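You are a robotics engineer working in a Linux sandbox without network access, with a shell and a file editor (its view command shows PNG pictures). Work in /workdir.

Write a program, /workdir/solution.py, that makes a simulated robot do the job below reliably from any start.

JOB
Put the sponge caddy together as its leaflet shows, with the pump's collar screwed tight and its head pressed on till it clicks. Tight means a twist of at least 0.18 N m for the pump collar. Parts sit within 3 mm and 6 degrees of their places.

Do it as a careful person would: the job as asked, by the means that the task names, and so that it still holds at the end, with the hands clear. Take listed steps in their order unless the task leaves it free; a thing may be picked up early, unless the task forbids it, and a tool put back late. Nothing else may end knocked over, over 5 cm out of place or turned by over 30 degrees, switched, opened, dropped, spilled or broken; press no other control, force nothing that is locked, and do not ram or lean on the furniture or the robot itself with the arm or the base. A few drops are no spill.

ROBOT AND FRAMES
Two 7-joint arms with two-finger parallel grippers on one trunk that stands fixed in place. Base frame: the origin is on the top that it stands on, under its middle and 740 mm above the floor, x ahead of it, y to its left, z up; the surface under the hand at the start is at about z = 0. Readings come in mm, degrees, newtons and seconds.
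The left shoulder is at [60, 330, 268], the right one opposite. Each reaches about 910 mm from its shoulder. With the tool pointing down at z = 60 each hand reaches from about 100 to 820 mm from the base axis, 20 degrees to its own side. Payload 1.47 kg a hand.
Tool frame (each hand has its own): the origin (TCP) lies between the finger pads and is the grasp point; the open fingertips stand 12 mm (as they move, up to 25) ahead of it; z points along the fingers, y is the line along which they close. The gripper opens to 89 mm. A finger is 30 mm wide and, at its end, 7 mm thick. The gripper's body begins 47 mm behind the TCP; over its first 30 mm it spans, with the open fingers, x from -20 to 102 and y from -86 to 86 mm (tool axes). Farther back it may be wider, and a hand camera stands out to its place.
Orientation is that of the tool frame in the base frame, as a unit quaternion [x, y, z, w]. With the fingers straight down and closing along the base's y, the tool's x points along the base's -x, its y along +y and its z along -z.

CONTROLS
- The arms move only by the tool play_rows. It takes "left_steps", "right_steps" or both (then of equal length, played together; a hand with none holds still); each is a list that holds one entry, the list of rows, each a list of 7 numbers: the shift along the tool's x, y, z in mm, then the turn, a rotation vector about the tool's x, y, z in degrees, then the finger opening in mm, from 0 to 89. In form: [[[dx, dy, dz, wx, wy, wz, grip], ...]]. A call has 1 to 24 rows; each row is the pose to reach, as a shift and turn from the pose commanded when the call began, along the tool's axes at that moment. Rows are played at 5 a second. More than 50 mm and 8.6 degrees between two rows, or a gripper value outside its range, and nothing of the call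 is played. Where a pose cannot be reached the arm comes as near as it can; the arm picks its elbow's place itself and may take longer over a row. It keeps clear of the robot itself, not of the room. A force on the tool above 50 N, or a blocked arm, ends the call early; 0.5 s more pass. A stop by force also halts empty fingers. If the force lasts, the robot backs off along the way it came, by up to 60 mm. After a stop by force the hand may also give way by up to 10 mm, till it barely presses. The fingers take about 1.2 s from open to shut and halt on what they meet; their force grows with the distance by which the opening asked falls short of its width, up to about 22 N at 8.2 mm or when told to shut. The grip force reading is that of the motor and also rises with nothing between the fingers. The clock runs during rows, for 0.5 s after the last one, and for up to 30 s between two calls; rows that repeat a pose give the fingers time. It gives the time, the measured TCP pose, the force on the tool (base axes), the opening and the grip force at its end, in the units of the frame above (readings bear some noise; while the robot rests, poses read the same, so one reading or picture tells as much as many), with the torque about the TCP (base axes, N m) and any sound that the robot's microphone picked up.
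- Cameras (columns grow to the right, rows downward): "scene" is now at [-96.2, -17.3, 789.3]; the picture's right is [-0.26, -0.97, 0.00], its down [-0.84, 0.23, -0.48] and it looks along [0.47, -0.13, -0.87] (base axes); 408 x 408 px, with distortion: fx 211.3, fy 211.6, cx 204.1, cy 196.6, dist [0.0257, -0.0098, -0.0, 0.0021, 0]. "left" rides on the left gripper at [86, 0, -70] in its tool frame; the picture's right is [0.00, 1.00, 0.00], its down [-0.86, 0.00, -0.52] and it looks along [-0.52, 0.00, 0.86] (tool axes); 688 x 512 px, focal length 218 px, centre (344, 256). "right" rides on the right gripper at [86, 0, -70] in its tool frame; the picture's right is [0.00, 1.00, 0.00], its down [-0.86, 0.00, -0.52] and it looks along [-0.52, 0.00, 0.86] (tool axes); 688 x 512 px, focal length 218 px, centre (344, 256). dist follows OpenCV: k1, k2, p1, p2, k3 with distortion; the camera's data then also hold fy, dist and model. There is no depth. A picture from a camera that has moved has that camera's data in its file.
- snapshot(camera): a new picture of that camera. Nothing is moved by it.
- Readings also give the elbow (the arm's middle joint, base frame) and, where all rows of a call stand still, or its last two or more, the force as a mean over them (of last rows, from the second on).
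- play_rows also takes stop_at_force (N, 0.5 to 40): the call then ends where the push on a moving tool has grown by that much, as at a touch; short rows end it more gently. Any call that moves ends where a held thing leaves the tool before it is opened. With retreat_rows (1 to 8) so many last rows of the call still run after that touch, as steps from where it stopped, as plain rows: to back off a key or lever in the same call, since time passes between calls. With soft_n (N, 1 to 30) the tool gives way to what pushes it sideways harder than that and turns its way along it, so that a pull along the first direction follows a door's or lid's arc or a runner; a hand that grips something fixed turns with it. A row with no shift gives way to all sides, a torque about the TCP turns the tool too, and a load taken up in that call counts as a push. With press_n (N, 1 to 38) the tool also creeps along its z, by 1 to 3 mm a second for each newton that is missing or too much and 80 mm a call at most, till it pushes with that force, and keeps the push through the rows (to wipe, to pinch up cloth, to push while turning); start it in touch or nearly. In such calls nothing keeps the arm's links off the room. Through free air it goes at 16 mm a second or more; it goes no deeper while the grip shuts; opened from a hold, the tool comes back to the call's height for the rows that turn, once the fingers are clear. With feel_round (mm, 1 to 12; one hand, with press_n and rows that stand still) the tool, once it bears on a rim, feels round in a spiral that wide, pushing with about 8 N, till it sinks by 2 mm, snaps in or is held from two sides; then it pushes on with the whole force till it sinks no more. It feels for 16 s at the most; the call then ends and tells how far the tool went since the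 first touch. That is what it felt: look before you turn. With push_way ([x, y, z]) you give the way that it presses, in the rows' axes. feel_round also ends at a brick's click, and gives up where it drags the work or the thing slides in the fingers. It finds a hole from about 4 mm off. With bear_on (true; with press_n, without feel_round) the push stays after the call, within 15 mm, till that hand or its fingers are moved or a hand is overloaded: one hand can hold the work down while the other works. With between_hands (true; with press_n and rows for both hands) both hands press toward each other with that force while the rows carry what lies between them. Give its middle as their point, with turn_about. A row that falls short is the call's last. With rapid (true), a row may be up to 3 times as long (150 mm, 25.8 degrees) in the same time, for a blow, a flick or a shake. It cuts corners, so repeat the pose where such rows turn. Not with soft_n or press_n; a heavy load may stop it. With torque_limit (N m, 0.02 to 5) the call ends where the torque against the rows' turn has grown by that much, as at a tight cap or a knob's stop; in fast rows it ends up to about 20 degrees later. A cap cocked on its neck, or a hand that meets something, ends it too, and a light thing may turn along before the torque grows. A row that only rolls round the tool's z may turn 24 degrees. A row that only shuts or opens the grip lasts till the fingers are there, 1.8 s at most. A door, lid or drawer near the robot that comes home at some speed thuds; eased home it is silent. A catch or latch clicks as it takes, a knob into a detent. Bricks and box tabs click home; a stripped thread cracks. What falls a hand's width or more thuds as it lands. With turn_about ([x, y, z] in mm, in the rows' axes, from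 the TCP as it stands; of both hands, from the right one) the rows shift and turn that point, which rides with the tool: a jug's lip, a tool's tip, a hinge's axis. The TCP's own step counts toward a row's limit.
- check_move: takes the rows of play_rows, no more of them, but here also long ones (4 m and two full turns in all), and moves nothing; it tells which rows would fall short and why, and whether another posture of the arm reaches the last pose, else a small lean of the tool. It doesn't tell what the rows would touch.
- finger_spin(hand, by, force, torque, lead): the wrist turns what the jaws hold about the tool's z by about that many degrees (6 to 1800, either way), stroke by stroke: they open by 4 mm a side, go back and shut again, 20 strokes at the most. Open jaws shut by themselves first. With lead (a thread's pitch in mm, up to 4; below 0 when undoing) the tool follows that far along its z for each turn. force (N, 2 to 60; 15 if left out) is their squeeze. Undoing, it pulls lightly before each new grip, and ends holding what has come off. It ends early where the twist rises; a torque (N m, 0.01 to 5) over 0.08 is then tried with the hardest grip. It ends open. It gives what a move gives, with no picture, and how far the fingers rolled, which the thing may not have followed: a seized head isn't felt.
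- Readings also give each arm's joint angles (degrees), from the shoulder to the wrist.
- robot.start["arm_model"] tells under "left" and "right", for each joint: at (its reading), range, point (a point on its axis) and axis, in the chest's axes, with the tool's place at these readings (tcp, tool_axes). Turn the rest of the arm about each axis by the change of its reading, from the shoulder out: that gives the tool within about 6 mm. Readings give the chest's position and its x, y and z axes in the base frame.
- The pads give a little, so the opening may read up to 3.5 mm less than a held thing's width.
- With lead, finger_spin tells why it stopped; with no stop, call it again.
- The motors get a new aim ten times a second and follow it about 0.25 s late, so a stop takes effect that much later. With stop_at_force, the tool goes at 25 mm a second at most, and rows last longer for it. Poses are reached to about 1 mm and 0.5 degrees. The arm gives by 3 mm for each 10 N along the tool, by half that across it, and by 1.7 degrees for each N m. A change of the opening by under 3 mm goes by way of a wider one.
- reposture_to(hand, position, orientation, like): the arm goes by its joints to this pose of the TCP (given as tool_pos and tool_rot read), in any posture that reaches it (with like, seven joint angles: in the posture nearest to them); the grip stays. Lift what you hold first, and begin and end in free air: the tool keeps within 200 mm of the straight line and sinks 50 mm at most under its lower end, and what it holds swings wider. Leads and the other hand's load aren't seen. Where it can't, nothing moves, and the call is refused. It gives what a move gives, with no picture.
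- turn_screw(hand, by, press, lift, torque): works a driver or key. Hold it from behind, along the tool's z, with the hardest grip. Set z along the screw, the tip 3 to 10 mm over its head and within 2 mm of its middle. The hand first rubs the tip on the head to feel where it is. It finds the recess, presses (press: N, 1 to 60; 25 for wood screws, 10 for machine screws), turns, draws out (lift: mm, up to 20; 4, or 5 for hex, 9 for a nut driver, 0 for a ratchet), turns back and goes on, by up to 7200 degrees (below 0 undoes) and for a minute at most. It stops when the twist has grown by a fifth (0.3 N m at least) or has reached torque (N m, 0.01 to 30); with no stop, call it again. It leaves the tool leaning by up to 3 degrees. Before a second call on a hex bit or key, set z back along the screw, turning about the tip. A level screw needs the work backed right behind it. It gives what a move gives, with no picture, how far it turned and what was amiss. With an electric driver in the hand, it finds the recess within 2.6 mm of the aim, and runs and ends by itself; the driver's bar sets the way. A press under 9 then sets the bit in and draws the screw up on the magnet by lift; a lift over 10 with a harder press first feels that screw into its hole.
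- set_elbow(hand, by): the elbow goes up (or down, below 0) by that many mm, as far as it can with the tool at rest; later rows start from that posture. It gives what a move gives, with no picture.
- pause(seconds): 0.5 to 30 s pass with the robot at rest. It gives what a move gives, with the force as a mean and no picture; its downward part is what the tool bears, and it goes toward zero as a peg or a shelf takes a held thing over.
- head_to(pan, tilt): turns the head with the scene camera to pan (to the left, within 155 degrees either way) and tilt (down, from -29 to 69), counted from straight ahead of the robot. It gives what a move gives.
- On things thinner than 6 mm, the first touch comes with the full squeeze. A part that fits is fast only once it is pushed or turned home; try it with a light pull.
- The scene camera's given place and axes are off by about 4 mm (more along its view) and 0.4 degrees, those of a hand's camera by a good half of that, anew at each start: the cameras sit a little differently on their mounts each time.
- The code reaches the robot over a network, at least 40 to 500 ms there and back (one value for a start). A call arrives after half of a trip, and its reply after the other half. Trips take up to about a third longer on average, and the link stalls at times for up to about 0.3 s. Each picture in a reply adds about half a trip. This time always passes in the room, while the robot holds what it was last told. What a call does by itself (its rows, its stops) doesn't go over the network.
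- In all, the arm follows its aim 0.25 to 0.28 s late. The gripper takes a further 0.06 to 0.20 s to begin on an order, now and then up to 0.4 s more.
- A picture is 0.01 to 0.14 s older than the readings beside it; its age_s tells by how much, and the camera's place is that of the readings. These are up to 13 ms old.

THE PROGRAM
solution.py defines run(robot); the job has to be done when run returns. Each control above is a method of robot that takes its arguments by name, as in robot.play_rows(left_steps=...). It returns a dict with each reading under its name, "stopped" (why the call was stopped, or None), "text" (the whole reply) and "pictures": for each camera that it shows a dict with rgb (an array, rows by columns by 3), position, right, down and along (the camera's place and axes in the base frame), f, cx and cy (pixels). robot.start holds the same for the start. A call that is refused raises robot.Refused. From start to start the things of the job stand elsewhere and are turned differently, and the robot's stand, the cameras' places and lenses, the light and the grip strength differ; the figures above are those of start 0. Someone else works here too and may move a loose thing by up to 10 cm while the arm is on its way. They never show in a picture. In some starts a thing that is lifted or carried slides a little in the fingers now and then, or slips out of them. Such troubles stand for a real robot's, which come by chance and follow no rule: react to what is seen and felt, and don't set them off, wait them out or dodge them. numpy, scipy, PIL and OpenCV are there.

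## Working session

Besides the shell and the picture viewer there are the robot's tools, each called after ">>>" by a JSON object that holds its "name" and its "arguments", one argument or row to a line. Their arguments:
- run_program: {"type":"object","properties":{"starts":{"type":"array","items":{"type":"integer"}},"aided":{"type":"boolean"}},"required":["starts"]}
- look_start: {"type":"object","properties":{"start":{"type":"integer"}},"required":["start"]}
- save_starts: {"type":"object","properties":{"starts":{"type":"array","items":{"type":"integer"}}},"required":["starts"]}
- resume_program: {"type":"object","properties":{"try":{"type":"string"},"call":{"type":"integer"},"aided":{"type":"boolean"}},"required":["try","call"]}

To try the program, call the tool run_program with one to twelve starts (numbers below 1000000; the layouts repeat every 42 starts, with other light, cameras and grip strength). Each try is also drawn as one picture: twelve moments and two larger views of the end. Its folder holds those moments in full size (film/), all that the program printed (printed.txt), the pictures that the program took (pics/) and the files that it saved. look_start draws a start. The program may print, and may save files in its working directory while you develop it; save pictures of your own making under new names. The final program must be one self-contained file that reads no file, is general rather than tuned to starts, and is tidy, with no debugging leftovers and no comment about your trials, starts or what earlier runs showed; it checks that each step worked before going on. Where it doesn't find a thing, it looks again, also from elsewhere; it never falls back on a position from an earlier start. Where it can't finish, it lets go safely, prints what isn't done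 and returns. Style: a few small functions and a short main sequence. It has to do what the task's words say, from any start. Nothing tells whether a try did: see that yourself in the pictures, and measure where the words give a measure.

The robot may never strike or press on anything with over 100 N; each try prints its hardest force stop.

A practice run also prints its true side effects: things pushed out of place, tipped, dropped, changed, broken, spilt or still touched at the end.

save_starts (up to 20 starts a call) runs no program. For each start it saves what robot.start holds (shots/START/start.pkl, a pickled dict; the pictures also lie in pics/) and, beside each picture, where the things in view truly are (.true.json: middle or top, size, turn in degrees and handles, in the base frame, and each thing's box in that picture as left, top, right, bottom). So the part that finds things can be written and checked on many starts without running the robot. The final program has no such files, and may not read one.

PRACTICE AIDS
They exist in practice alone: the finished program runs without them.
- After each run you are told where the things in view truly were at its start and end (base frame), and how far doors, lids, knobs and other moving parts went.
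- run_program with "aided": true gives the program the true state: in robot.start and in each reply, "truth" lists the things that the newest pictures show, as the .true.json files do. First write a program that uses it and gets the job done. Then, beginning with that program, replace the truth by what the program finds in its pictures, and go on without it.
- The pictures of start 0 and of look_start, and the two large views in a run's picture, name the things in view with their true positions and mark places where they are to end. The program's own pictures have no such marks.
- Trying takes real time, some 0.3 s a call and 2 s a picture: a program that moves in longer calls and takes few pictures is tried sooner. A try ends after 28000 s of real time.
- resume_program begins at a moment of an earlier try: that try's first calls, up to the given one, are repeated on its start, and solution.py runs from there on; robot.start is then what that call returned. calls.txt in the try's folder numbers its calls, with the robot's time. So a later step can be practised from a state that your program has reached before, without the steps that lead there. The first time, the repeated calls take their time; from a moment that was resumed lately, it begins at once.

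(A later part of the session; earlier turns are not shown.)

```bash
cd /workdir; cat dev/s3_arm.py dev/s4_scene.py
```

```text
# ---------------------------------------------------------------- arms

# Balls that cover the links: a joint, then twice a joint's axis and how far to go along it.
LINKS = np.array([(1, 1, 85, 2, 0), (1, 1, 85, 2, 80), (1, 1, 70, 2, 150), (1, 1, 0, 2, 220), (3, 3, 25, 4, 0),
                  (3, 3, -22, 4, 0), (3, 3, -68, 4, 0), (3, 3, -68, 4, 60), (5, 3, -68, 4, -230), (5, 3, 0, 4, -230),
                  (5, 3, 0, 4, -170), (5, 5, -20, 4, -115), (5, 5, -35, 4, -60), (5, 5, -40, 4, 0), (5, 5, 20, 4, 0),
                  (6, 5, 0, 6, -100), (6, 5, 0, 6, -50), (6, 5, 0, 6, 0)])
UPPER_ARM = 4
# Where the search for a posture starts: the elbow's swing and the first two wrist angles.
STANCES = np.array([(0, 0, 60), (35, 0, 60), (-35, 0, 60), (70, 0, 60), (-70, 0, 60), (0, 110, 90), (0, -110, 90)])


class Chain:
    """The joints of one arm. Postures are arrays (..., 7) of joint angles."""

    def __init__(self, start, hand):
        model = start["arm_model"][hand]
        chest = pose(start["chest position"], rot=tidy(np.transpose(start["chest axes"])))
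        self.points, self.axes = apply(chest, model["point"]), unit(model["axis"] @ chest[:3, :3].T)
        self.tool = chest @ pose(model["tcp"], rot=tidy(np.transpose(model["tool_axes"])))
        self.zero, self.limits = np.array(model["at"]), np.transpose(model["range"])
        self.shoulder, self.sense = self.points[1], np.sign(self.axes[0, 2])

    def forward(self, postures):
        """Each joint's point and axis, and the tool's pose."""
        turn, shift = np.eye(3), np.zeros(postures.shape[:-1] + (3,))
        points, axes = [], []
        for point, axis, angle in zip(self.points, self.axes, np.moveaxis(postures - self.zero, -1, 0)):
            points.append(turn @ point + shift)
            turn = turn @ spin(axis, angle)
            axes.append(turn @ axis)
            shift = points[-1] - turn @ point
        return np.stack(points, -2), np.stack(axes, -2), pose(shift, rot=turn) @ self.tool

    def balls(self, postures):
        """The middles of the balls that cover the links, and the tool's pose."""
        points, axes, tool = self.forward(postures)
        joint, first, first_by, second, second_by = LINKS.T
        return points[..., joint, :] + self.sense * (axes[..., first, :] * first_by[:, None]
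                                                     + axes[..., second, :] * second_by[:, None]), tool

    def approach(self, postures, goals, rounds=8, free=np.ones(7)):
        """The postures moved to the goals with the least motion of the free joints, and which got there."""
        for _ in range(rounds):
            points, axes, tool = self.forward(postures)
            turn = goals[:, :3, :3] @ np.swapaxes(tool[:, :3, :3], 1, 2)
            error = np.hstack([(goals - tool)[:, :3, 3] / 500, np.radians(rotvec(turn))])
            slopes = np.concatenate([np.cross(axes, tool[:, None, :3, 3] - points) / 500, axes], 2) * free[:, None]
            damped = np.swapaxes(slopes, 1, 2) @ slopes + 1e-4 * np.eye(6)
            step = np.degrees(slopes @ np.linalg.solve(damped, error[..., None]))[..., 0]
            postures = postures + step * np.minimum(1, 20 / np.abs(step).max(1, keepdims=True).clip(1e-9))
        return postures, norm(error) < 0.002

    def solve(self, goals, stances):
        """A posture for each goal in its stance, and which got there."""
        reach = goals[:, :3, 3] - 200 * goals[:, :3, 2] - self.shoulder
        postures = np.tile([0.0, 0, 0, 120, 0, 0, 0], (len(goals), 1))
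        postures[:, [2, 4, 5]] = stances
        postures[:, 0] = self.sense * np.degrees(np.arctan2(reach[:, 1], reach[:, 0])) - stances[:, 0]
        postures[:, 6] = self.sense * yaw_of(inv(self.forward(postures)[2]) @ goals)
        postures, there = self.approach(postures, goals, 16, np.arange(7) != 2)
        return wrap(postures), there

    def strain(self, postures):
        """How awkward the postures are; without end at or past a joint's limit or with the arm stretched out."""
        slack = np.minimum(postures - self.limits[0], self.limits[1] - postures)
        slack[..., 3] = np.minimum(slack[..., 3] + 3, postures[..., 3] - 25)
        strain = np.abs(postures) @ (0, 0, 1 / 50, 0, 1 / 80, 0, 1 / 600) + 8 / slack.min(-1).clip(1)
        return np.where(slack.min(-1) > 7, strain, np.inf)


class Arm:
    """One arm, its newest readings and what it holds."""

    def __init__(self, robot, name):
        self.robot, self.name, self.chain = robot, name, Chain(robot.start, name)
        self.load, self.opening, self.parked = None, 89.0, False
        self.note(robot.start)
        self.camera = Camera(robot.start["pictures"][name], self.tool)

    def note(self, reply):
        def reading(key):
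            return np.array(reply[f"{self.name}_{key}"])

        self.tool = self.aim = pose(reading("tool_pos"), rot=Rotation.from_quat(reading("tool_rot")).as_matrix())
        self.posture, self.width = reading("joint angles"), float(reading("gripper_width"))
        self.force, self.torque = reading("contact_force"), reading("wrist_torque")
        self.stopped, self.heard, self.text = reply["stopped"], str(reply.get("heard", "")), reply["text"]
        self.said = {k: v for k, v in reply.items() if not k.startswith(("left_", "right_", "chest", "head", "time_s", "text", "pictures", "truth", "arm_m"))}  # dbg

    def call(self, control, **arguments):
        before, width = self.tool, self.width
        self.parked = False
        try:
            self.note(getattr(self.robot, control)(**arguments))
        except self.robot.Refused as refusal:
            raise Failed(f"the {self.name} arm refused a move: {refusal}") from None
        if self.load:
            self.load.carry(self.tool @ inv(before))
            if self.width < width / 2 or "left the tool" in str(self.stopped):
                dropped, self.load = self.load, None
                raise Missing(dropped, "slipped out of the fingers")

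    def play(self, path, **options):
        """Plays the tool poses as rows; tells whether they ran to their end.

        Rows count from the commanded pose. It cannot be read, so aim estimates it from rows and readings."""
        for first in range(0, len(path), 24):
            part = path[first:first + 24]
            local = inv(self.aim) @ part
            rows = np.column_stack([local[:, :3, 3], rotvec(local[:, :3, :3]), np.full(len(local), self.opening)])
            self.call("play_rows", **{f"{self.name}_steps": [rows.round(3).tolist()]}, **options)
            if self.stopped:
                return False
            if np.all(np.less(apart(self.tool, part[-1]), (2, 1))):
                self.aim = between(part[-1], self.tool, 0.3)
        return True

    def glide(self, *goals, step=30.0, hold=2, **options):
        """Moves along straight lines through the goals; tells whether nothing stopped it."""
        path = [self.aim]
        for goal in goals:
            distance, angle = apart(path[-1], goal)
            path += list(between(path[-1], goal, np.linspace(0, 1, int(max(distance / step, angle / 8)) + 2)[1:, None]))
        return self.play(np.array(path[1:] + path[-1:] * hold), **options)

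    def move(self, *goals, **options):
        """A glide that has to get there."""
        if not self.glide(*goals, **options) or apart(self.tool, goals[-1])[0] > 6:
            raise Failed(f"the {self.name} hand did not get where it should: {self.stopped or 'out of reach'}")

    def ease(self):
        """Gives way to what presses on the tool."""
        for _ in range(4):
            if norm(self.force) > 3.5:
                self.glide(shifted(self.aim, 0.4 * (self.force - 2 * unit(self.force))))

    def swing(self, posture, splits=2):
        """Goes to a posture with all joints turning evenly."""
        goal = self.chain.forward(posture)[2]
        if np.abs(posture - self.posture).max() < 2:
            return
        try:
            self.call("reposture_to", hand=self.name, position=goal[:3, 3].tolist(), like=posture.tolist(),
                      orientation=Rotation.from_matrix(goal[:3, :3]).as_quat().tolist())
        except Failed as trouble:
            if isinstance(trouble, Missing) or not splits:
                raise
            print("   split", trouble)  # dbg
            for part in ((self.posture + posture) / 2, posture):
                self.swing(part, splits - 1)
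        if self.stopped:
            raise Failed(f"the {self.name} arm was stopped: {self.stopped}")

    def grip(self, opening):
        self.opening = float(min(opening, 89))
        self.play(self.aim[None])

    def picture(self):
        return View(self.robot.snapshot(camera=self.name)["pictures"][self.name], self.camera, self.width)


# ---------------------------------------------------------------- what is where

SEEN = 0.38  # the rating from which a thing counts as seen
CELL, CORNER, CELLS = 2.0, np.array([-450.0, -1000.0]), (700, 900)
FLOOR = lattice(*[low + CELL * (np.arange(count) + 0.5) for low, count in zip(CORNER, CELLS)], [0])
ROOM, COLUMNS = 1, {"left": 2, "right": 4}  # the marks of what is not a thing
# What to keep out of, measured from the work mat's middle: two walls, the next work place and its sloping board.
KEEP_OUT = [Box((402, 9e3), (-9e3, 9e3), (-1, 2000)), Box((-9e3, 9e3), (-9e3, -350), (-1, 2000)),
            Box((-220, 9e3), (500, 9e3), (-1, 200)),
            *[Box((176 + 0.56 * z, 9e3), (366, 9e3), (-1, z + 10)) for z in range(0, 270, 10)]]
WORK_AREA = Box((-400, 330), (-340, 480), (-1, 300))


@dataclass(eq=False)
class Thing:
    name: str
    shape: Shape
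    pinches: list = ()
    pose: np.ndarray = None
    fitted: bool = False
    lost: bool = False  # its pose is then where it was last
    moves: int = 0  # how often it has been set down
    seat: object = None  # where it is bound, or was last put
    number: int = 0
    contents: tuple = ()

    @property
    def bit(self):
        return 1 << self.number

    @property
    def middle(self):
        return apply(self.pose, self.shape.middle)[0]

    @property
    def upright(self):
        return self.pose[2, 2] > 0.99

    @cached_property
    def grips(self):
        return sorted((grip for pinch in self.pinches for grip in pinch.grips(self.shape)), key=lambda grip: grip.cost)

    def family(self):
        """The thing and all that stands in it."""
        return [self] + [member for thing in self.contents for member in thing.family()]

    def carry(self, move):
        for member in self.family():
            member.pose = move @ member.pose

    def place(self, frame):
        if self.pose is None:
            self.pose = frame
        self.carry(self.shape.twin(frame, self.pose) @ inv(self.pose))


def bits(things):
    return sum({thing.bit for thing in things})


def cells_of(points):
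    index = ((points[..., :2] - CORNER) / CELL).astype(np.int32)
    return index[..., 0].clip(0, CELLS[0] - 1) * CELLS[1] + index[..., 1].clip(0, CELLS[1] - 1)


def widened(image, reach):
    """Each cell takes the highest value within about reach mm."""
    steps = round(reach / CELL)
    square = cv2.dilate(image, np.ones((3, 3)), iterations=(steps + 1) // 2)
    return cv2.dilate(square, cv2.getStructuringElement(cv2.MORPH_CROSS, (3, 3)), iterations=steps // 2)


def coded(heights, number):
    """Heights with the number of what they belong to in their last five bits."""
    return (32 * np.ceil(np.maximum(heights, 0) * 2) + number).astype(np.float32)


class Scene:
    """The places of the things and the errors of the cameras, with one joint measure of doubt."""

    def __init__(self, arms, things, mat):
        self.arms, self.things, self.mat = arms, things, mat
        for number, thing in enumerate(things, 3):
            thing.number = number
        self.on_mat = apply(inv(mat), FLOOR)
        self.room = coded(np.max([box.z[1] * box.holds(self.on_mat) for box in KEEP_OUT], 0), 0)
        self.room[norm(FLOOR) < 48] = coded(2000, 0)  # the head's mast
        for number, arm in enumerate(arms, 1):
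            self.room[norm((FLOOR - arm.chain.shoulder)[:, :2]) < 62] = coded(320, number)

    def known(self, but=()):
        return [thing for thing in self.things if thing.pose is not None and thing not in but]

    def heights(self, things):
        """The coded heights of the room with these things in it."""
        tops = self.room.copy()
        for thing in things:
            points = apply(thing.pose, thing.shape.skin)
            np.maximum.at(tops, cells_of(points), coded(points[:, 2] + 0.5, thing.number))
        return tops.reshape(CELLS)

    def looks(self, thing, views):
        return [(view, view.cover(self.known([thing]))) for view in views]

    def search(self, thing, views, rests, least=SEEN):
        """Looks all over the table for the thing, lying in one of these ways; tells whether it was found."""
        others, points = self.known(thing.family()), FLOOR[WORK_AREA.holds(self.on_mat)]
        looks = [(view, view.cover(others)) for view in views]
        area = [np.arange(low, high, 5) for low, high in zip(points.min(0)[:2], points.max(0)[:2])]
        taken = cv2.erode(widened(self.heights(others), 10), np.ones((7, 7))).ravel() > 0
        free = ~taken & WORK_AREA.holds(self.on_mat)
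        starts = [guesses(thing.shape, rest, looks, area, lambda spots: free[cells_of(spots)]) for rest in rests]
        found = [polish(thing.shape, improve(thing.shape, frames, looks, 3 * FLAT)[0], looks)
                 for frames in starts if len(frames)]
        frame, score = max(found, key=lambda entry: entry[1], default=(None, 0))
        print("search", thing.name, round(score, 2), frame is None or frame[:3, 2:].T.round(1).tolist())  # dbg
        if score < least:
            return False
        thing.place(max(frame, frame @ pose(yaw=180), key=lambda option: support(thing.shape, option, looks)))
        return True

    def track(self, thing, views, spread, basis=None):
        """Measures the thing where it is; false if the views show that it is not there.

        It should be off by no more than spread, along and about the axes of basis, but is tried farther off too."""
        looks, expected, found = self.looks(thing, views), thing.pose, []
        basis = pose(thing.middle) if basis is None else basis
        worth = rate(thing.shape, expected[None], looks)[1][0]
        print("  track", thing.name, f"worth {worth:.2f}", end=" ")  # dbg
        if worth < 0.15:
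            print()  # dbg
            return True
        for scale in (0, 2, 6):
            thing.place(improve(thing.shape, expected[None], looks, scale * spread, basis)[0] if scale else expected)
            fit = measure({thing: looks}, {thing: (max(scale, 1) * spread, basis)}, (1.5, 1, 0.7, 0.5, 0.5))
            found.append((fit * (1 - 0.07 * np.sqrt(scale)), thing.pose))
        fit, frame = max(found, key=lambda entry: entry[0])
        score = rate(thing.shape, frame[None], looks)[0][0] * (worth + 0.1) / worth
        self.last = fit, score, [entry[0] for entry in found]  # dbg
        print(np.round([entry[0] for entry in found], 2), f"score {score:.2f}", (inv(basis) @ frame @ inv(expected) @ basis)[:3, 3].round(1), rotvec((inv(basis) @ frame @ inv(expected) @ basis)[:3, :3]).round(1))  # dbg
        seen = score > 1.1 * SEEN
        thing.place(frame if seen else expected)
        return seen

    def calibrate(self, views):
        """Measures the cameras' errors together with the places of the things."""
        things = [thing for thing in self.known() if thing.shape not in (LEAFLET, TRAY)]
        for reaches in (np.geomspace(9, 4, 10), np.geomspace(4, 1.5, 10), np.geomspace(1.5, 0.5, 6)):
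            doubts = {thing: (4 * FLAT + (0, 0, 0, 1, 1, 0) * np.array(thing.pose[2, 3] > 1), thing.pose) for thing in things}
            doubts.update({arm.camera: (np.repeat([3, 0.3], 3), None) for arm in self.arms})
            fit = measure({thing: self.looks(thing, views) for thing in things}, doubts, reaches)
            print("calibrated", round(fit, 2), [arm.camera.error.round(2).tolist() for arm in self.arms])  # dbg


def measure(looks, doubts, reaches):
    """Moves things and corrects cameras till the edges fit the looks at each thing; tells how well, from 0 to 1.

    doubts: how far each may be off, along and about the axes of a pose. reaches: how far edges are sought, by rounds."""
    edges = [(thing, view, *visible_edges(thing.shape, thing.pose, view, cover))
             for thing in looks for view, cover in looks[thing]]
    slots = {member: 6 * number + np.arange(6) for number, member in enumerate(doubts)}
    firmness = np.concatenate([spread for spread, _ in doubts.values()]) ** -2.0
    moved = np.zeros(len(firmness))
    for reach in reaches:
        certainty, pull, fits = np.diag(firmness), -firmness * moved, [np.zeros(10)]
        for thing, view, points, ways in (entry for entry in edges if len(entry[2]) > 10):
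            points, ahead = apply(thing.pose, points), apply(thing.pose, points + ways)
            normals = unit((view.project(ahead) - view.project(points))[:, ::-1] * (1, -1))
            offsets, weights, fit = edge_misfit(view, points, normals, reach)
            slopes, used = pixel_slopes(view, points, normals, doubts[thing][1]), slots[thing]
            if view.camera in slots:
                slopes = np.hstack([slopes, -pixel_slopes(view, points, normals, view.frame)])
                used = np.append(used, slots[view.camera])
            certainty[np.ix_(used, used)] += slopes.T @ (slopes * weights[:, None])
            pull[used] += slopes.T @ (weights * offsets)
            fits.append(fit)
        steps = np.linalg.solve(certainty, pull)
        moved += steps
        for member, (_, basis) in doubts.items():
            if member in looks:
                member.place(nudged(member.pose, steps[slots[member]], basis))
            else:
                member.error += steps[slots[member]]
    return np.concatenate(fits).mean()


def edge_misfit(view, points, normals, reach):
    """How many pixels off each edge point is, how much that counts, and how well it fits, from 0 to 1."""
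    scale = view.focal / np.median(apply(inv(view.frame), points)[:, 2])
    reach, blur = min(1 + reach * scale, 9), 0.25 + 0.25 * scale
    offsets, clearness = edge_offsets(view, points, normals, reach)
    weights = np.square(clearness / (1 + np.square(offsets / (0.35 * reach))))
    return offsets, weights * 30 / (30 + weights.sum()) / blur ** 2, clearness * np.exp(-0.5 * np.square(offsets / blur))
```

```bash
cd /workdir; sed -n 213,261p dev/s1_shapes.py; cat dev/s5_plan.py
```

```text
    mark=(0, 12, 8), lies=[(0, -0.09, -1)])
GRID = Shape("steel slate", [Box((-42, 42), (-35, 35), (0, 3.7)), Box((-5.2, 5.2), (-11, 11), (3.7, 31.9))], 180,
             mark=(0, 0, 3), lies=[(0, -0.78, -0.63), (0.62, 0, -0.78)])
DIVIDER = Shape("teal", [Box((-2, 2), (-40, 40), (0, 50))], 180, lies=[SIDE])
FLASK = Shape("amber", [Turned([(0, 0), (24.5, 0), (26, 1.5), (26, 85.5), (22, 91.5), (13.5, 96.5), (13.5, 111.8),
                                (10.2, 111.8), (10.2, 90), (0, 90)])], 0, lies=[SIDE])
PUMP = Shape("white", [Turned([(0, 0), (2.5, 0), (2.5, 59), (4, 59), (7.9, 63), (7.9, 90), (13, 90), (13, 92.4), (7.9, 92.4),
                               (7.9, 109.4), (3.9, 109.4), (3.9, 131.7), (0, 131.7)])], 0,
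             mark=(0, 0, 90), lies=[(1, 0, 0.11)])
COLLAR = Shape("black", [Turned([(14.4, 0), (17.5, 0), (17.5, 17.6), (16.8, 19), (8.5, 19), (8.5, 16.5), (14.4, 16.5)])], 0,
               lies=[SIDE, TOP])
HEAD = Shape("black", [Turned([(3.9, 0), (11.4, 0), (11.4, 13.5), (13.2, 13.5), (13.2, 19.8), (0, 21), (0, 12), (3.9, 12)]),
                       rod((12, 0, 17), (40, 0, 17), 3.4)], mark=(0, 0, 12),
             lies=[(-0.25, 0.96, 0.16), (-0.25, -0.96, 0.16), TOP])
POT = Shape("teal", [Turned([(0, 0), (25.9, 0), (25.9, 47.8), (22.8, 47.8), (22.8, 4), (0, 4)])], 0, lies=[SIDE, TOP])
BRUSH = Shape("wood bristle", [Turned([(0, 0), (19.6, 0), (19, 25.5), (20.4, 25.5), (20.4, 36), (11, 44), (10.6, 50),
                                       (12.8, 56), (15.9, 61), (15.9, 73), (14.6, 76), (12, 78.2), (7, 79.6), (0, 80)])],
              0, lies=[(1, 0, -0.07)])
RAIL = Shape("teal steel", [*[rod((x, 0, 0), (x, 0, 120), 4) for x in (-98, 98)],
                            *[rod((x * 98, 0, 120), (x * 83, 0, 135), 4) for x in (-1, 1)],
                            rod((-83, 0, 135), (83, 0, 135), 4), rod((-30, 0, 135), (30, 0, 135), 7)], 180,
             mark=(0, 0, 135), lies=[(0, 1, 0.02)])
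RAIL_BLOCK = Shape("wood", [Box((-120, 120), (-30, 30), (0, 34))], 180)
DIVIDER_BLOCK = Shape("wood", [Box((-24, 24), (-30, 30), (0, 22))], 180)
PUMP_STAND = Shape("wood", [Turned([(0, 0), (30, 0), (30, 8), (19.5, 10), (19.5, 100), (9, 100), (9, 8), (0, 8)])], 0)
LEAFLET = Shape("white", [Box((-210, 210), (-2, 2), (0, 302))], lies=[(0, -0.49, 0.87)])
TRAY = Shape("red", [Box((-68, 68), (-50, 50), (0, 22))], 180)


def fingertip(opening):
    """How far the fingertips stand ahead of the grasp point."""
    return np.sqrt(55 ** 2 - (opening / 2 - 8.5) ** 2) - 29.7


def hand_boxes(opening):
    """The fingers, and the rest of the hand, as boxes in the tool frame."""
    half, tip = opening / 2, fingertip(opening)

    def pair(x, y, z):
        return [Box(x, y, z), Box(x, (-y[1], -y[0]), z)]

    return (pair((-15, 15), (half, half + 7), (tip - 39, tip))
            + pair((-10, 10), (half + 7, half + 13), (tip - 40, tip - 9))
            + pair((-16, 16), (half + 2, half + 24), (tip - 58, tip - 39)),
            pair((-16, 16), (max(half - 12, 0), half + 42), (-90, tip - 56))
            + [Box((-22, 22), (-45, 45), (-77, -47)), Box((-40, 40), (-55, 55), (-130, -62))])


CAMERA_BOX = Box((40, 116), (-23, 23), (-115, -55))


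# ---------------------------------------------------------------- planning

BACK_OFF = 70  # how far the open hand stands back from a grip to look at it
IN_THE_WAY = 2.5  # the cost of having to set a thing aside
PLAY = 12  # how much wider than a thing the fingers open


@dataclass
class Grip:
    tool: np.ndarray  # in the thing's frame
    width: float
    cost: float
    firm: bool  # whether the thing can be fitted with it, or only set down

    @property
    def opening(self):
        return min(self.width + PLAY, 89)


@dataclass
class Pinch:
    """A place where a shape can be gripped, with the fingertips going past its centre by one of the bites."""
    centre: tuple
    closing: tuple
    width: float
    bites: tuple
    cost: float = 0
    firm: bool = True
    about: tuple = None  # the axis to tilt the hand about, if not the closing line
    lean: float = 0  # the best tilt

    def grips(self, shape):
        for tilt, rank, sense in lattice(span(165, 15), range(len(self.bites)), (1,) if shape.period < 360 else (1, -1)):
            turn = spin(self.about or self.closing, tilt)
            across, ahead = sense * turn @ self.closing, turn @ -UP
            place = self.centre - ahead * (fingertip(self.width) - self.bites[int(rank)])
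            tool = pose(place, rot=np.column_stack([np.cross(across, ahead), across, ahead]))
            points = apply(inv(tool @ pose([(0, 0, -back) for back in (0, 20, 40)])), shape.hull)
            if not any(box.holds(points).any() for box in sum(hand_boxes(self.width + 1.5), [CAMERA_BOX])):
                yield Grip(tool, self.width, self.cost + abs(abs(tilt) - self.lean) / 30 + 0.6 * rank, self.firm)


@cache
def hand_points(opening):
    """Points on the fingers and points on the rest of the hand."""
    fingers, rest = hand_boxes(opening)
    return np.vstack([box.skin(5) for box in fingers]), np.vstack([box.skin(18) for box in rest + [CAMERA_BOX]])


def merged(marks):
    return np.bitwise_or.reduce(marks, -1)


class Terrain:
    """A height map of all that a move can meet. Its checks give the marks of what is in the way, as bits."""

    def __init__(self, scene, without=(), margin=10):
        held = [member for arm in scene.arms if arm.load for member in arm.load.family()]
        tops = scene.heights(scene.known(held + list(without)))
        self.axes, self.margin = scene.mat[:3, :3], margin
        self.maps = {reach: widened(tops, reach).astype(np.int32) for reach in {2, 10, margin, 46 + margin}}

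    def meets(self, points, reach, below):
        tops = self.maps[reach].take(cells_of(points))
        return merged((points[..., 2] - below < tops // 32 / 2) << tops % 32)

    def meets_hand(self, tools, opening, near=True):
        fingers, rest = (apply(tools, points) for points in hand_points(round(opening)))
        if near:
            return self.meets(fingers, 2, 0.4) | self.meets(rest, self.margin, 3)
        return self.meets(fingers, 10, 8) | self.meets(rest, 10, 5)

    def meets_arm(self, arm, postures, others):
        """What the links meet; the other arm, as the balls others, counts as part of the room."""
        balls = arm.chain.balls(postures)[0]
        upper, lower = (self.meets(part, 46 + self.margin, 42 + self.margin) for part in np.split(balls, [UPPER_ARM], -2))
        return upper & ~COLUMNS[arm.name] | lower | ROOM * (norm(balls[..., None, :] - others).min((-1, -2)) < 110)


@dataclass
class Way:
    """How one arm gets along a line of tool poses, the first of which is where it does its work."""
    arm: Arm
    tools: np.ndarray
    postures: np.ndarray
    cost: float
    blockers: int
    choice: int


class Planner:
    """Finds postures and routes for the table as it is now; idle tells each arm where the other one will be.

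    Things with the marks movable may be in the way, at a cost. The more restless, the more it leaves to chance."""

    def __init__(self, terrain, idle, movable=0, restless=0.0):
        self.terrain, self.idle, self.movable, self.restless = terrain, idle, movable, restless

    def ways(self, arm, lines, blockers):
        """The ways along those lines of tool poses that have one, best first."""
        wrists = norm(lines[:, 0, :3, 3] - 250 * lines[:, 0, :3, 2] - arm.chain.shoulder)
        choices = np.flatnonzero((blockers & ~self.movable == 0) & (wrists < 730))
        found = []
        for stances in (STANCES[:1], STANCES[1:]):
            if len(choices) and min([way.cost for way in found], default=9) > 1:
                found += self.solved(arm, lines, np.repeat(choices, len(stances)), np.tile(stances, (len(choices), 1)),
                                     blockers)
        return sorted(found, key=lambda way: way.cost)

    def solved(self, arm, lines, choices, stances, blockers):
        first, there = arm.chain.solve(lines[choices, 0], stances)
        sound = there & np.isfinite(arm.chain.strain(first))
        choices = choices[sound]
        if not sound.any():
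            return []
        postures, costs = [first[sound]], CHANCE.exponential(self.restless, len(choices))
        for goals in np.swapaxes(lines[choices, 1:], 0, 1):
            moved, there = arm.chain.approach(postures[-1], goals, 5)
            postures.append(moved)
            costs[~there] = np.inf
        postures = np.stack(postures, 1)
        costs += arm.chain.strain(postures).max(1)
        met = merged(self.terrain.meets_arm(arm, postures, self.idle[arm])) | blockers[choices]
        return [Way(arm, lines[choice], row, cost + IN_THE_WAY * int(marks).bit_count(), int(marks), choice)
                for choice, row, cost, marks in zip(choices, postures, costs, met)
                if cost < np.inf and not marks & ~self.movable]

    def free_ways(self, arm, lines, opening):
        """Ways for an empty hand that keeps well clear of everything."""
        return self.ways(arm, lines, merged(self.terrain.meets_hand(lines, opening, near=False)))

    def grip_ways(self, arm, grip, frames, shifts, blockers=0):
        """Ways to hold a thing at one of the frames: the grip, two poses behind it, and the grip shifted."""
        tools = frames @ grip.tool
        upper = (tools[:, 2, 2] < 0.1) & (tools[:, 2, 3] > 12 + 50 * np.abs(tools[:, 2, 1]))
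        tools, blockers = tools[upper, None], np.broadcast_to(blockers, len(frames))[upper]
        if not upper.any():
            return []
        backs = tools @ pose([(0, 0, -BACK_OFF / 2), (0, 0, -BACK_OFF)])
        lines = np.concatenate([tools, backs, shifted(tools, shifts)], 1)
        return self.ways(arm, lines, merged(self.terrain.meets_hand(lines, grip.opening)) | blockers)

    def clear(self, arm, start, end, cargo, grace=0):
        """Whether the arm can swing between two postures, with the points cargo riding on the tool.

        An arm that starts closer to something than it should has grace steps to get away from it."""
        postures = np.linspace(start, end, int(np.abs(end - start).max() / 1.2) + 2)
        tools, terrain = arm.chain.forward(postures)[2], self.terrain
        links = terrain.meets_arm(arm, postures, self.idle[arm])
        links[:grace] &= ~(links[0] & ROOM)
        close, wide = apply(tools[:grace], cargo), apply(tools[grace:], cargo)
        return not any(marks.any() for marks in (
            links, terrain.meets_hand(tools[:grace], arm.width), terrain.meets(close, 2, 10),
            terrain.meets_hand(tools[grace:], arm.width, near=False), terrain.meets(wide, 10, 10)))

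    def raised(self, arm, posture):
        """The posture, then those that it becomes as the tool rises, with the tool's height in each."""
        found, tool = [], arm.chain.forward(posture)[2]
        for rise in np.arange(0, max(460 - tool[2, 3], 1), 15):
            (posture,), (there,) = arm.chain.approach(posture[None], shifted(tool, rise * UP)[None], 3)
            if rise and (not there or np.isinf(arm.chain.strain(posture))
                         or self.terrain.meets_arm(arm, posture, self.idle[arm]) & ROOM):
                break
            found.append((tool[2, 3] + rise, posture))
        return found

    def vias(self, arm, first, last):
        """Postures to try on a detour: away from the side wall, upright halfway, and then ever farther afield."""
        for posture in (first, last):
            goals = shifted(arm.chain.forward(posture)[2], lattice((0, -50, 50), (60, 120), (0, -60)) @ self.terrain.axes.T)
            yield from arm.chain.approach(np.tile(posture, (len(goals), 1)), goals)[0]
        turn, roll = (first[0] + first[2] + last[0] + last[2]) / 2, (first[6] + last[6]) / 2
        for swing, lean, bend in lattice((0, -40, 40), (0, -25), (60, 100)):
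            yield np.array([turn - swing, lean, swing, bend, 0, 180 - bend - lean, roll])
        for spread in np.linspace(8, 40, 500):
            yield first + (last - first) * np.clip(CHANCE.uniform(-0.5, 1.5), 0, 1) + spread * CHANCE.normal(size=7)

    def route(self, arm, goal, cargo):
        """The postures to swing through, from straight above the arm to straight above the goal, kept low."""
        ups, downs = self.raised(arm, arm.posture), self.raised(arm, goal)
        for height in np.arange(min(ups[0][0], downs[0][0], 470), 480, 15):
            ends = [next((posture for z, posture in side if z >= height - 7), side[-1][1]) for side in (ups, downs)]
            if self.clear(arm, *ends, cargo):
                return ends
        trees = [[[end]] for end in ends]
        for via in (via for via in self.vias(arm, *ends) if np.isfinite(arm.chain.strain(via))):
            for tree in trees:
                paths = [tree[0]] + sorted(tree[1:], key=lambda path: norm(path[-1] - via))[:2]
                path = next((path for path in paths if self.clear(arm, path[-1], via, cargo, 10 * (len(path) == 1))), None)
                tree += [path + [via]] if path else []
            if trees[0][-1][-1] is trees[1][-1][-1]:
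                return trees[0][-1] + trees[1][-1][-2::-1]
        raise Failed(f"there is no free route for the {arm.name} arm")
```

```bash
cd /workdir; cat dev/s6_cell.py dev/s8_main.py
```

```text
# ---------------------------------------------------------------- moving and looking

STATIONS = [(-20, 250, 90), (-20, 130, -90), (-20, -60, 90), (-20, -170, -90)]  # x, y and yaw over the mat
X, Y = (1, 0, 0), (0, 1, 0)


def make_things():
    """All things on the table, those that are easiest to tell first."""
    return {thing.name: thing for thing in [
        Thing("flask", FLASK, [Pinch((0, 0, 72), Y, 52, (12,))]),
        Thing("pot", POT, [Pinch((0, 0, 38), Y, 52, (9, 4)), Pinch((0, 0, 24), Y, 52, (12, 4), 1, False)]),
        Thing("rail block", RAIL_BLOCK),
        Thing("rail", RAIL, [Pinch((0, 0, 135), Y, 14, (12, 6), about=X, lean=30)]),
        Thing("pump stand", PUMP_STAND),
        Thing("pump", PUMP, [Pinch((0, 0, 104), Y, 16, (9, 5, 1))]),
        Thing("base", BASE, [*[Pinch((0, y, 42), Y, 14.5, (15, 9)) for y in (-43.25, 43.25)],
                             *[Pinch((x, 0, 42), X, 5.8, (6,), 1) for x in (-46.1, 46.1)]]),
        Thing("divider", DIVIDER, [Pinch((0, 0, 40), X, 4, (12, 5)), Pinch((0, 0, 43), Y, 80, (-4, -6), 2)]),
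        Thing("divider block", DIVIDER_BLOCK),
        Thing("tray", TRAY),
        Thing("leaflet", LEAFLET),
        Thing("brush", BRUSH, [Pinch((0, 0, 67), Y, 31, (18, 12, 4))]),
        Thing("pan", PAN, [Pinch((0, -49.5, 10), X, 14, (8, 3, 0.8)),
                           *[Pinch((x, y, 8), X, 3, (3,), 2, False) for x in (-37, 37) for y in (-10, 30)],
                           Pinch((0, 55, 8), Y, 3, (3,), 2, False)]),
        Thing("grid", GRID, [Pinch((0, 0, 22), X, 10, (15, 7)), Pinch((0, 0, 22), Y, 22, (15, 7), 0.5),
                             Pinch((0, 0, 1.5), Y, 70, (10, 0), 2, False)]),
        Thing("collar", COLLAR, [Pinch((0, 0, 10), Y, 34, (8, 2, -4))]),
        Thing("head", HEAD, [Pinch((0, 0, 17), Y, 26.4, (15, 8, 2)), Pinch((13.6, 0, 17), X, 53.7, (8, 2), 2, False)])]}


HOLDERS = {"rail": ("rail block", 4), "pump": ("pump stand", 10), "divider": ("divider block", 5)}  # and how high


def whole_arm(arm, posture):
    """Balls that cover the arm and its hand."""
    balls, tool = arm.chain.balls(posture)
    return np.vstack([balls, apply(tool, [(0, 45, -70), (0, -45, -70), (70, 0, -75), (0, 0, -10)])])


class Cell:
    """The robot at its table."""

    def __init__(self, robot):
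        self.arms = self.left, self.right = [Arm(robot, name) for name in ("left", "right")]
        self.things, self.setbacks = make_things(), 0
        views = [View(robot.start["pictures"][arm.name], arm.camera, arm.width) for arm in self.arms]
        self.scene = Scene(self.arms, list(self.things.values()), find_mat(views))
        self.parking = {arm: self.parking_posture(arm) for arm in self.arms}

    def other(self, arm):
        return self.right if arm is self.left else self.left

    def parking_posture(self, arm):
        """A posture high up and as far to the arm's own side as the walls allow."""
        yaws = -arm.chain.sense * np.arange(50, -31, -10)
        tools = pose(arm.chain.shoulder + spin(UP, yaws) @ (290, 0, 270), rot=downward(yaws))
        ways = Planner(Terrain(self.scene), {arm: np.full((1, 3), 9e3)}).free_ways(arm, tools[:, None], 89)
        if not ways:
            raise Failed(f"there is no room to park the {arm.name} arm")
        return min(ways, key=lambda way: way.choice + 5 * way.cost).postures[0]

    def terrain(self, without=()):
        """The table's heights; after setbacks, the hand and the arm may go closer to things."""
        return Terrain(self.scene, without, (10, 6, 4, 2)[min(self.setbacks, 3)])

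    def planner(self, without=(), movable=()):
        idle = {self.other(arm): whole_arm(arm, self.parking[arm]) for arm in self.arms}
        return Planner(self.terrain(without), idle, bits(movable), 0.3 * self.setbacks)

    def park(self, arm):
        if not arm.parked:
            self.travel(arm, self.parking[arm], alone=False)
            arm.parked = True

    def travel(self, arm, goal, alone=True):
        """Takes the arm up, across and down to a posture, after parking the other one."""
        other = self.other(arm)
        if alone:
            self.park(other)
        cargo = apply(inv(arm.tool) @ arm.load.pose, arm.load.shape.hull) if arm.load else NOWHERE
        route = Planner(self.terrain(), {arm: whole_arm(other, other.posture)}).route(arm, goal, cargo)
        rise = (arm.chain.forward(route[0])[2] - arm.chain.forward(arm.posture)[2])[2, 3]
        if rise > 1:
            arm.move(shifted(arm.tool, rise * UP), step=15 if arm.load else 30, hold=0)
        for posture in route[1:]:
            arm.swing(posture)
        arm.move(arm.chain.forward(goal)[2])

    def views_from(self, place, yaws, arms=None):
        """Two pictures side by side, with the hand above a place and its camera toward one of the yaws."""
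        shifts = np.array(sorted(lattice(span(90, 30), span(90, 30), [0, 60]), key=norm))[:, None]
        lines = pose(place + shifts, rot=downward(yaws)).reshape(-1, 1, 4, 4) @ pose([(0, -40, 0), (0, 40, 0)])
        planner = self.planner()
        ways = [way for arm in arms or self.arms if not arm.load for way in planner.free_ways(arm, lines, 89)]
        for way in sorted(ways, key=lambda way: way.cost + norm(shifts[way.choice // len(yaws), 0]) / 60
                          + 0.7 * way.arm.parked)[:20:4]:
            try:
                self.travel(way.arm, way.postures[0])
                if way.arm.opening < 89:
                    way.arm.grip(89)
                first = way.arm.picture()
                way.arm.move(way.tools[1])
                return [first, way.arm.picture()]
            except Failed as trouble:
                print(trouble)
        return []

    def survey(self, turn=0):
        """Pictures of the whole work area."""
        mat = self.scene.mat
        return [view for x, y, yaw in STATIONS
                for view in self.views_from(apply(mat, (x, y, 305))[0], np.array([yaw_of(mat) + yaw + turn]))]

    def take_stock(self):
        """Finds every thing, and then measures the cameras' errors on them."""
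        views = []
        for turn in (0, 180, 90):
            views += self.survey(turn)
            for thing in self.things.values():
                if thing.pose is None:
                    self.discover(thing, views)
            absent = [thing.name for thing in self.things.values() if thing.pinches and thing.pose is None]
            if not absent:
                break
        else:
            raise Failed(f"not found: {', '.join(absent)}")
        for arm in (self.right, self.left):
            reach = (self.things["base"].middle - arm.chain.shoulder) * (1, 1, 0)
            place = arm.chain.shoulder * (1, 1, 0) + unit(reach) * np.clip(norm(reach), 300, 520) + 190 * UP
            for yaw in np.degrees(np.arctan2(reach[1], reach[0])) + np.array([-120, 0, 120]):
                views += self.views_from(place, yaw + span(20, 20), [arm])
        self.scene.calibrate(views)

    def discover(self, thing, views):
        """Looks for a thing in its holder or standing on the table."""
        for part, (holder, height) in HOLDERS.items():
            part, holder = self.things[part], self.things[holder]
            if thing is part and holder.pose is not None:
                part.pose = shifted(holder.pose, height * UP)
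            elif thing is holder and part.pose is not None:
                holder.pose = shifted(part.pose, -height * UP)
            elif thing is part:
                return self.scene.search(part, views, [pose(height * UP)])
        if thing.shape is LEAFLET:
            self.scene.search(thing, views, LEAFLET.rests[1:], 0)
        elif thing.pose is None:
            self.scene.search(thing, views, thing.shape.rests[:1])

    def find(self, thing):
        """Looks for a thing that is not where it was, however it lies: round about there, then everywhere."""
        place, views = np.append(thing.middle[:2], 240), []
        for looking in ([lambda: self.views_from(place, np.arange(0, 360, 30))] * 1 + [self.survey]):
            views += looking()
            if views and self.scene.search(thing, views, thing.shape.rests) and self.scene.track(thing, views, 1.5 * FLAT):
                thing.lost = False
                return
        raise Failed(f"the {thing.name} was not found")


# ---------------------------------------------------------------- the job

LEAFLET_STEPS = {  # for each part: what it goes into, its place there, the shifts to line it up at, and the push (N)
    "pan": ("base", (0, -22.3, 9), [(0, -89, 48), (0, -89, 1.4)], 4),
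    "grid": ("base", (0, 0, 26), [32 * UP], 4),
    "divider": ("base", (22, 0, 30), [28 * UP], 4),
    "flask": ("base", (-81.5, 0, 8), [30 * UP], 4),
    "pump": ("flask", (0, 0, 22), [95 * UP, 36 * UP], 4),
    "collar": ("pump", (0, 0, 83), [54 * UP, 30 * UP], 4),
    "head": ("pump", (0, 0, 119.7), [16 * UP], 22),
    "pot": ("base", (81.5, 0, 8), [30 * UP], 4),
    "brush": ("pot", (0, 0, 3), [49 * UP], 4),
    "rail": ("base", (0, 40.6, 8), [32 * UP], 4)}
STEADYING = [Grip(pose((0, 0, 68), rot=downward(0, -tilt)) @ pose((0, 0, -8)), 56, abs(tilt - 55) / 10, True)
             for tilt in (55, 65, 48)]  # on the flask, from its side, with the camera under the hand
SITE = np.vstack([lattice(span(120, 20), span(56, 14), [3]), lattice(span(48, 16), np.arange(-185, -60, 15), [3])])
SCREWING = Grip(pose((0, 0, 27), rot=downward(0)), 34, 0, True)  # on the collar


class Assembler(Fitter):
    """Follows the leaflet."""
    site = None

    def seat(self, name):
        parent, place, entries, push = LEAFLET_STEPS[name]
        return Seat(self.things[parent], [pose(place)], entries, push)

    def seat_cost(self, thing, seat):
        """How awkward it is to set the thing in its seat."""
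        planner, best = self.planner([thing], self.loose(thing)), np.inf
        for grip, arm in product(thing.grips, self.arms):
            if grip.firm and grip.cost < min(best - 0.5, 3):
                best = min([best] + [grip.cost + way.cost - IN_THE_WAY * way.blockers.bit_count()
                                     for way in self.leave_ways(planner, arm, grip, thing, seat)])
        return best

    def site_cost(self, site):
        """How awkward the worst step is with the base at this pose, found by going through the steps in thought."""
        kept, costs = {thing: dict(vars(thing)) for thing in self.things.values()}, []
        self.things["base"].pose = site
        for name in LEAFLET_STEPS:
            thing, seat = self.things[name], self.seat(name)
            costs.append(self.seat_cost(thing, seat))
            thing.pose, thing.fitted = seat.nearest(thing), True
            seat.parent.contents += (thing,)
            if name == "collar":
                costs.append(self.screwing_ways(self.things["flask"].pose, thing.pose)[0] - 3)
            if max(costs) == np.inf:
                break
        for thing, state in kept.items():
            vars(thing).update(state)
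        print("site", site[:2, 3].round(), yaw_of(site).round(), np.round(costs, 1))  # dbg
        return max(costs)

    def sites(self):
        """Other poses for the base with room for its drawer: within both arms' reach, free and near ones first."""
        base = self.things["base"]
        sites = (self.scene.mat @ pose(lattice(span(120, 20), span(220, 20), [0])[:, None], np.arange(0, 360, 20))).reshape(-1, 4, 4)
        marks = Terrain(self.scene, [base]).meets(apply(sites, SITE), 10, 0)
        sites, marks = (values[marks & ~bits(self.loose()) == 0] for values in (sites, marks))
        reaches = norm(apply(sites, [(-81, 0, 0), (0, -230, 0), (81, 0, 0)])[:, None, :, :2]
                       - np.array([arm.chain.shoulder[None, :2] for arm in self.arms]))
        beyond = np.abs(reaches - reaches.clip(270, 640))
        costs = (beyond[..., 0].sum(1) + beyond[..., 1:].min(1).sum(1)) / 40 + [int(mark).bit_count() for mark in marks]
        costs += norm((sites - base.pose)[:, :3, 3]) / 200 + np.abs(yaw_of(inv(base.pose) @ sites)) / 150
        for _ in range(min(len(sites), 12)):
            best = sites[costs.argmin()]
            yield best
            costs += 2 * (norm(apply(sites, (100, 0, 0)) - apply(best, (100, 0, 0)))[:, 0] < 50)

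    def choose_site(self):
        """A seat for the base if the job cannot be done well where it stands."""
        base = self.things["base"]
        best, cost = None, self.site_cost(base.pose) - 1
        for site in self.sites() if cost > 2 else ():
            seat = Seat(None, site[None], [8 * UP], 4)
            plan = self.transfer(base, seat)
            if plan and (new_cost := self.site_cost(site)) < cost:
                best, cost = seat, new_cost
            if cost < 2:
                break
        return best

    def site_base(self):
        """Moves the base if that is needed; tells whether it stands well."""
        base = self.things["base"]
        self.site = self.site or self.choose_site()
        if self.site and apart(base.pose, self.site.places[0])[0] + apart(base.pose, self.site.places[0])[1] > 12:
            self.advance(base, self.site)
            return False
        return True

    def screwing_ways(self, flask, collar):
        """The best pair of ways: one hand to steady the flask at its pose, the other to turn the collar at its pose."""
        planner, pairs = self.planner([self.things[name] for name in ("flask", "pump", "collar")], self.loose()), []
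        holds = [(way.cost + grip.cost, way) for grip in STEADYING for arm in self.arms
                 for way in planner.grip_ways(arm, grip, FLASK.twins(flask), [0 * UP])]
        for cost, hold in sorted(holds, key=lambda entry: entry[0]):
            if pairs and cost > min(pairs, key=lambda entry: entry[0])[0] - 0.5:
                break
            arm = self.other(hold.arm)
            facing = np.degrees(np.arctan2(*hold.tools[0, 1::-1, 2]))
            tools = pose(collar[:3, 3], facing + np.array([0, -15, 15])) @ SCREWING.tool
            lines = tools[:, None] @ pose([(0, 0, -back) for back in (0, 35, BACK_OFF, 0, 0)], np.array([0, 0, 0, 35, -35]))
            planner.idle[arm] = whole_arm(hold.arm, hold.postures[0])
            turns = planner.ways(arm, lines, merged(planner.terrain.meets_hand(lines, SCREWING.opening)))
            pairs += [(cost + turn.cost + 0.3 * turn.choice, hold, turn) for turn in turns]
        return min(pairs, key=lambda entry: entry[0], default=(np.inf, None, None))

    def tighten(self):
        """Screws the collar down while the other hand keeps the flask from turning; tells whether it is tight."""
        flask, collar = self.things["flask"], self.things["collar"]
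        cost, hold, turn = self.screwing_ways(flask.pose, collar.pose)
        if not hold:
            raise Failed("the two hands do not both get to the flask")
        print("screw", round(cost, 1), hold.arm.name, hold.postures[0].round(), turn.postures[0].round(), hold.blockers)  # dbg
        if not self.make_room([hold, turn]) or not self.reach_for(flask, hold, STEADYING[0].opening):
            return False
        hold.arm.grip(0)
        self.reach_for(collar, turn, SCREWING.opening, alone=False)
        reply = turn.arm.robot.finger_spin(hand=turn.arm.name, by=900, force=30, torque=0.3, lead=3)
        turn.arm.note(reply)
        print("spin", turn.arm.said, turn.arm.tool[:3, 3], turn.arm.torque, turn.arm.width)  # dbg
        self.withdraw(turn.arm, SCREWING.opening)
        self.park(turn.arm)
        self.withdraw(hold.arm, STEADYING[0].opening)
        collar.pose = shifted(collar.pose, -6 * UP)
        return True


def run(robot):
    cell = Assembler(robot)
    try:
        cell.take_stock()
        cell.persist(cell.site_base)
        for name in LEAFLET_STEPS:
            print("=====", name)  # dbg
            cell.persist(lambda: cell.advance(cell.things[name], cell.seat(name)))
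            if name == "collar":
                cell.persist(cell.tighten)
    except Failed as trouble:
        print("NOT DONE", trouble)
    cell.stand_clear()
```

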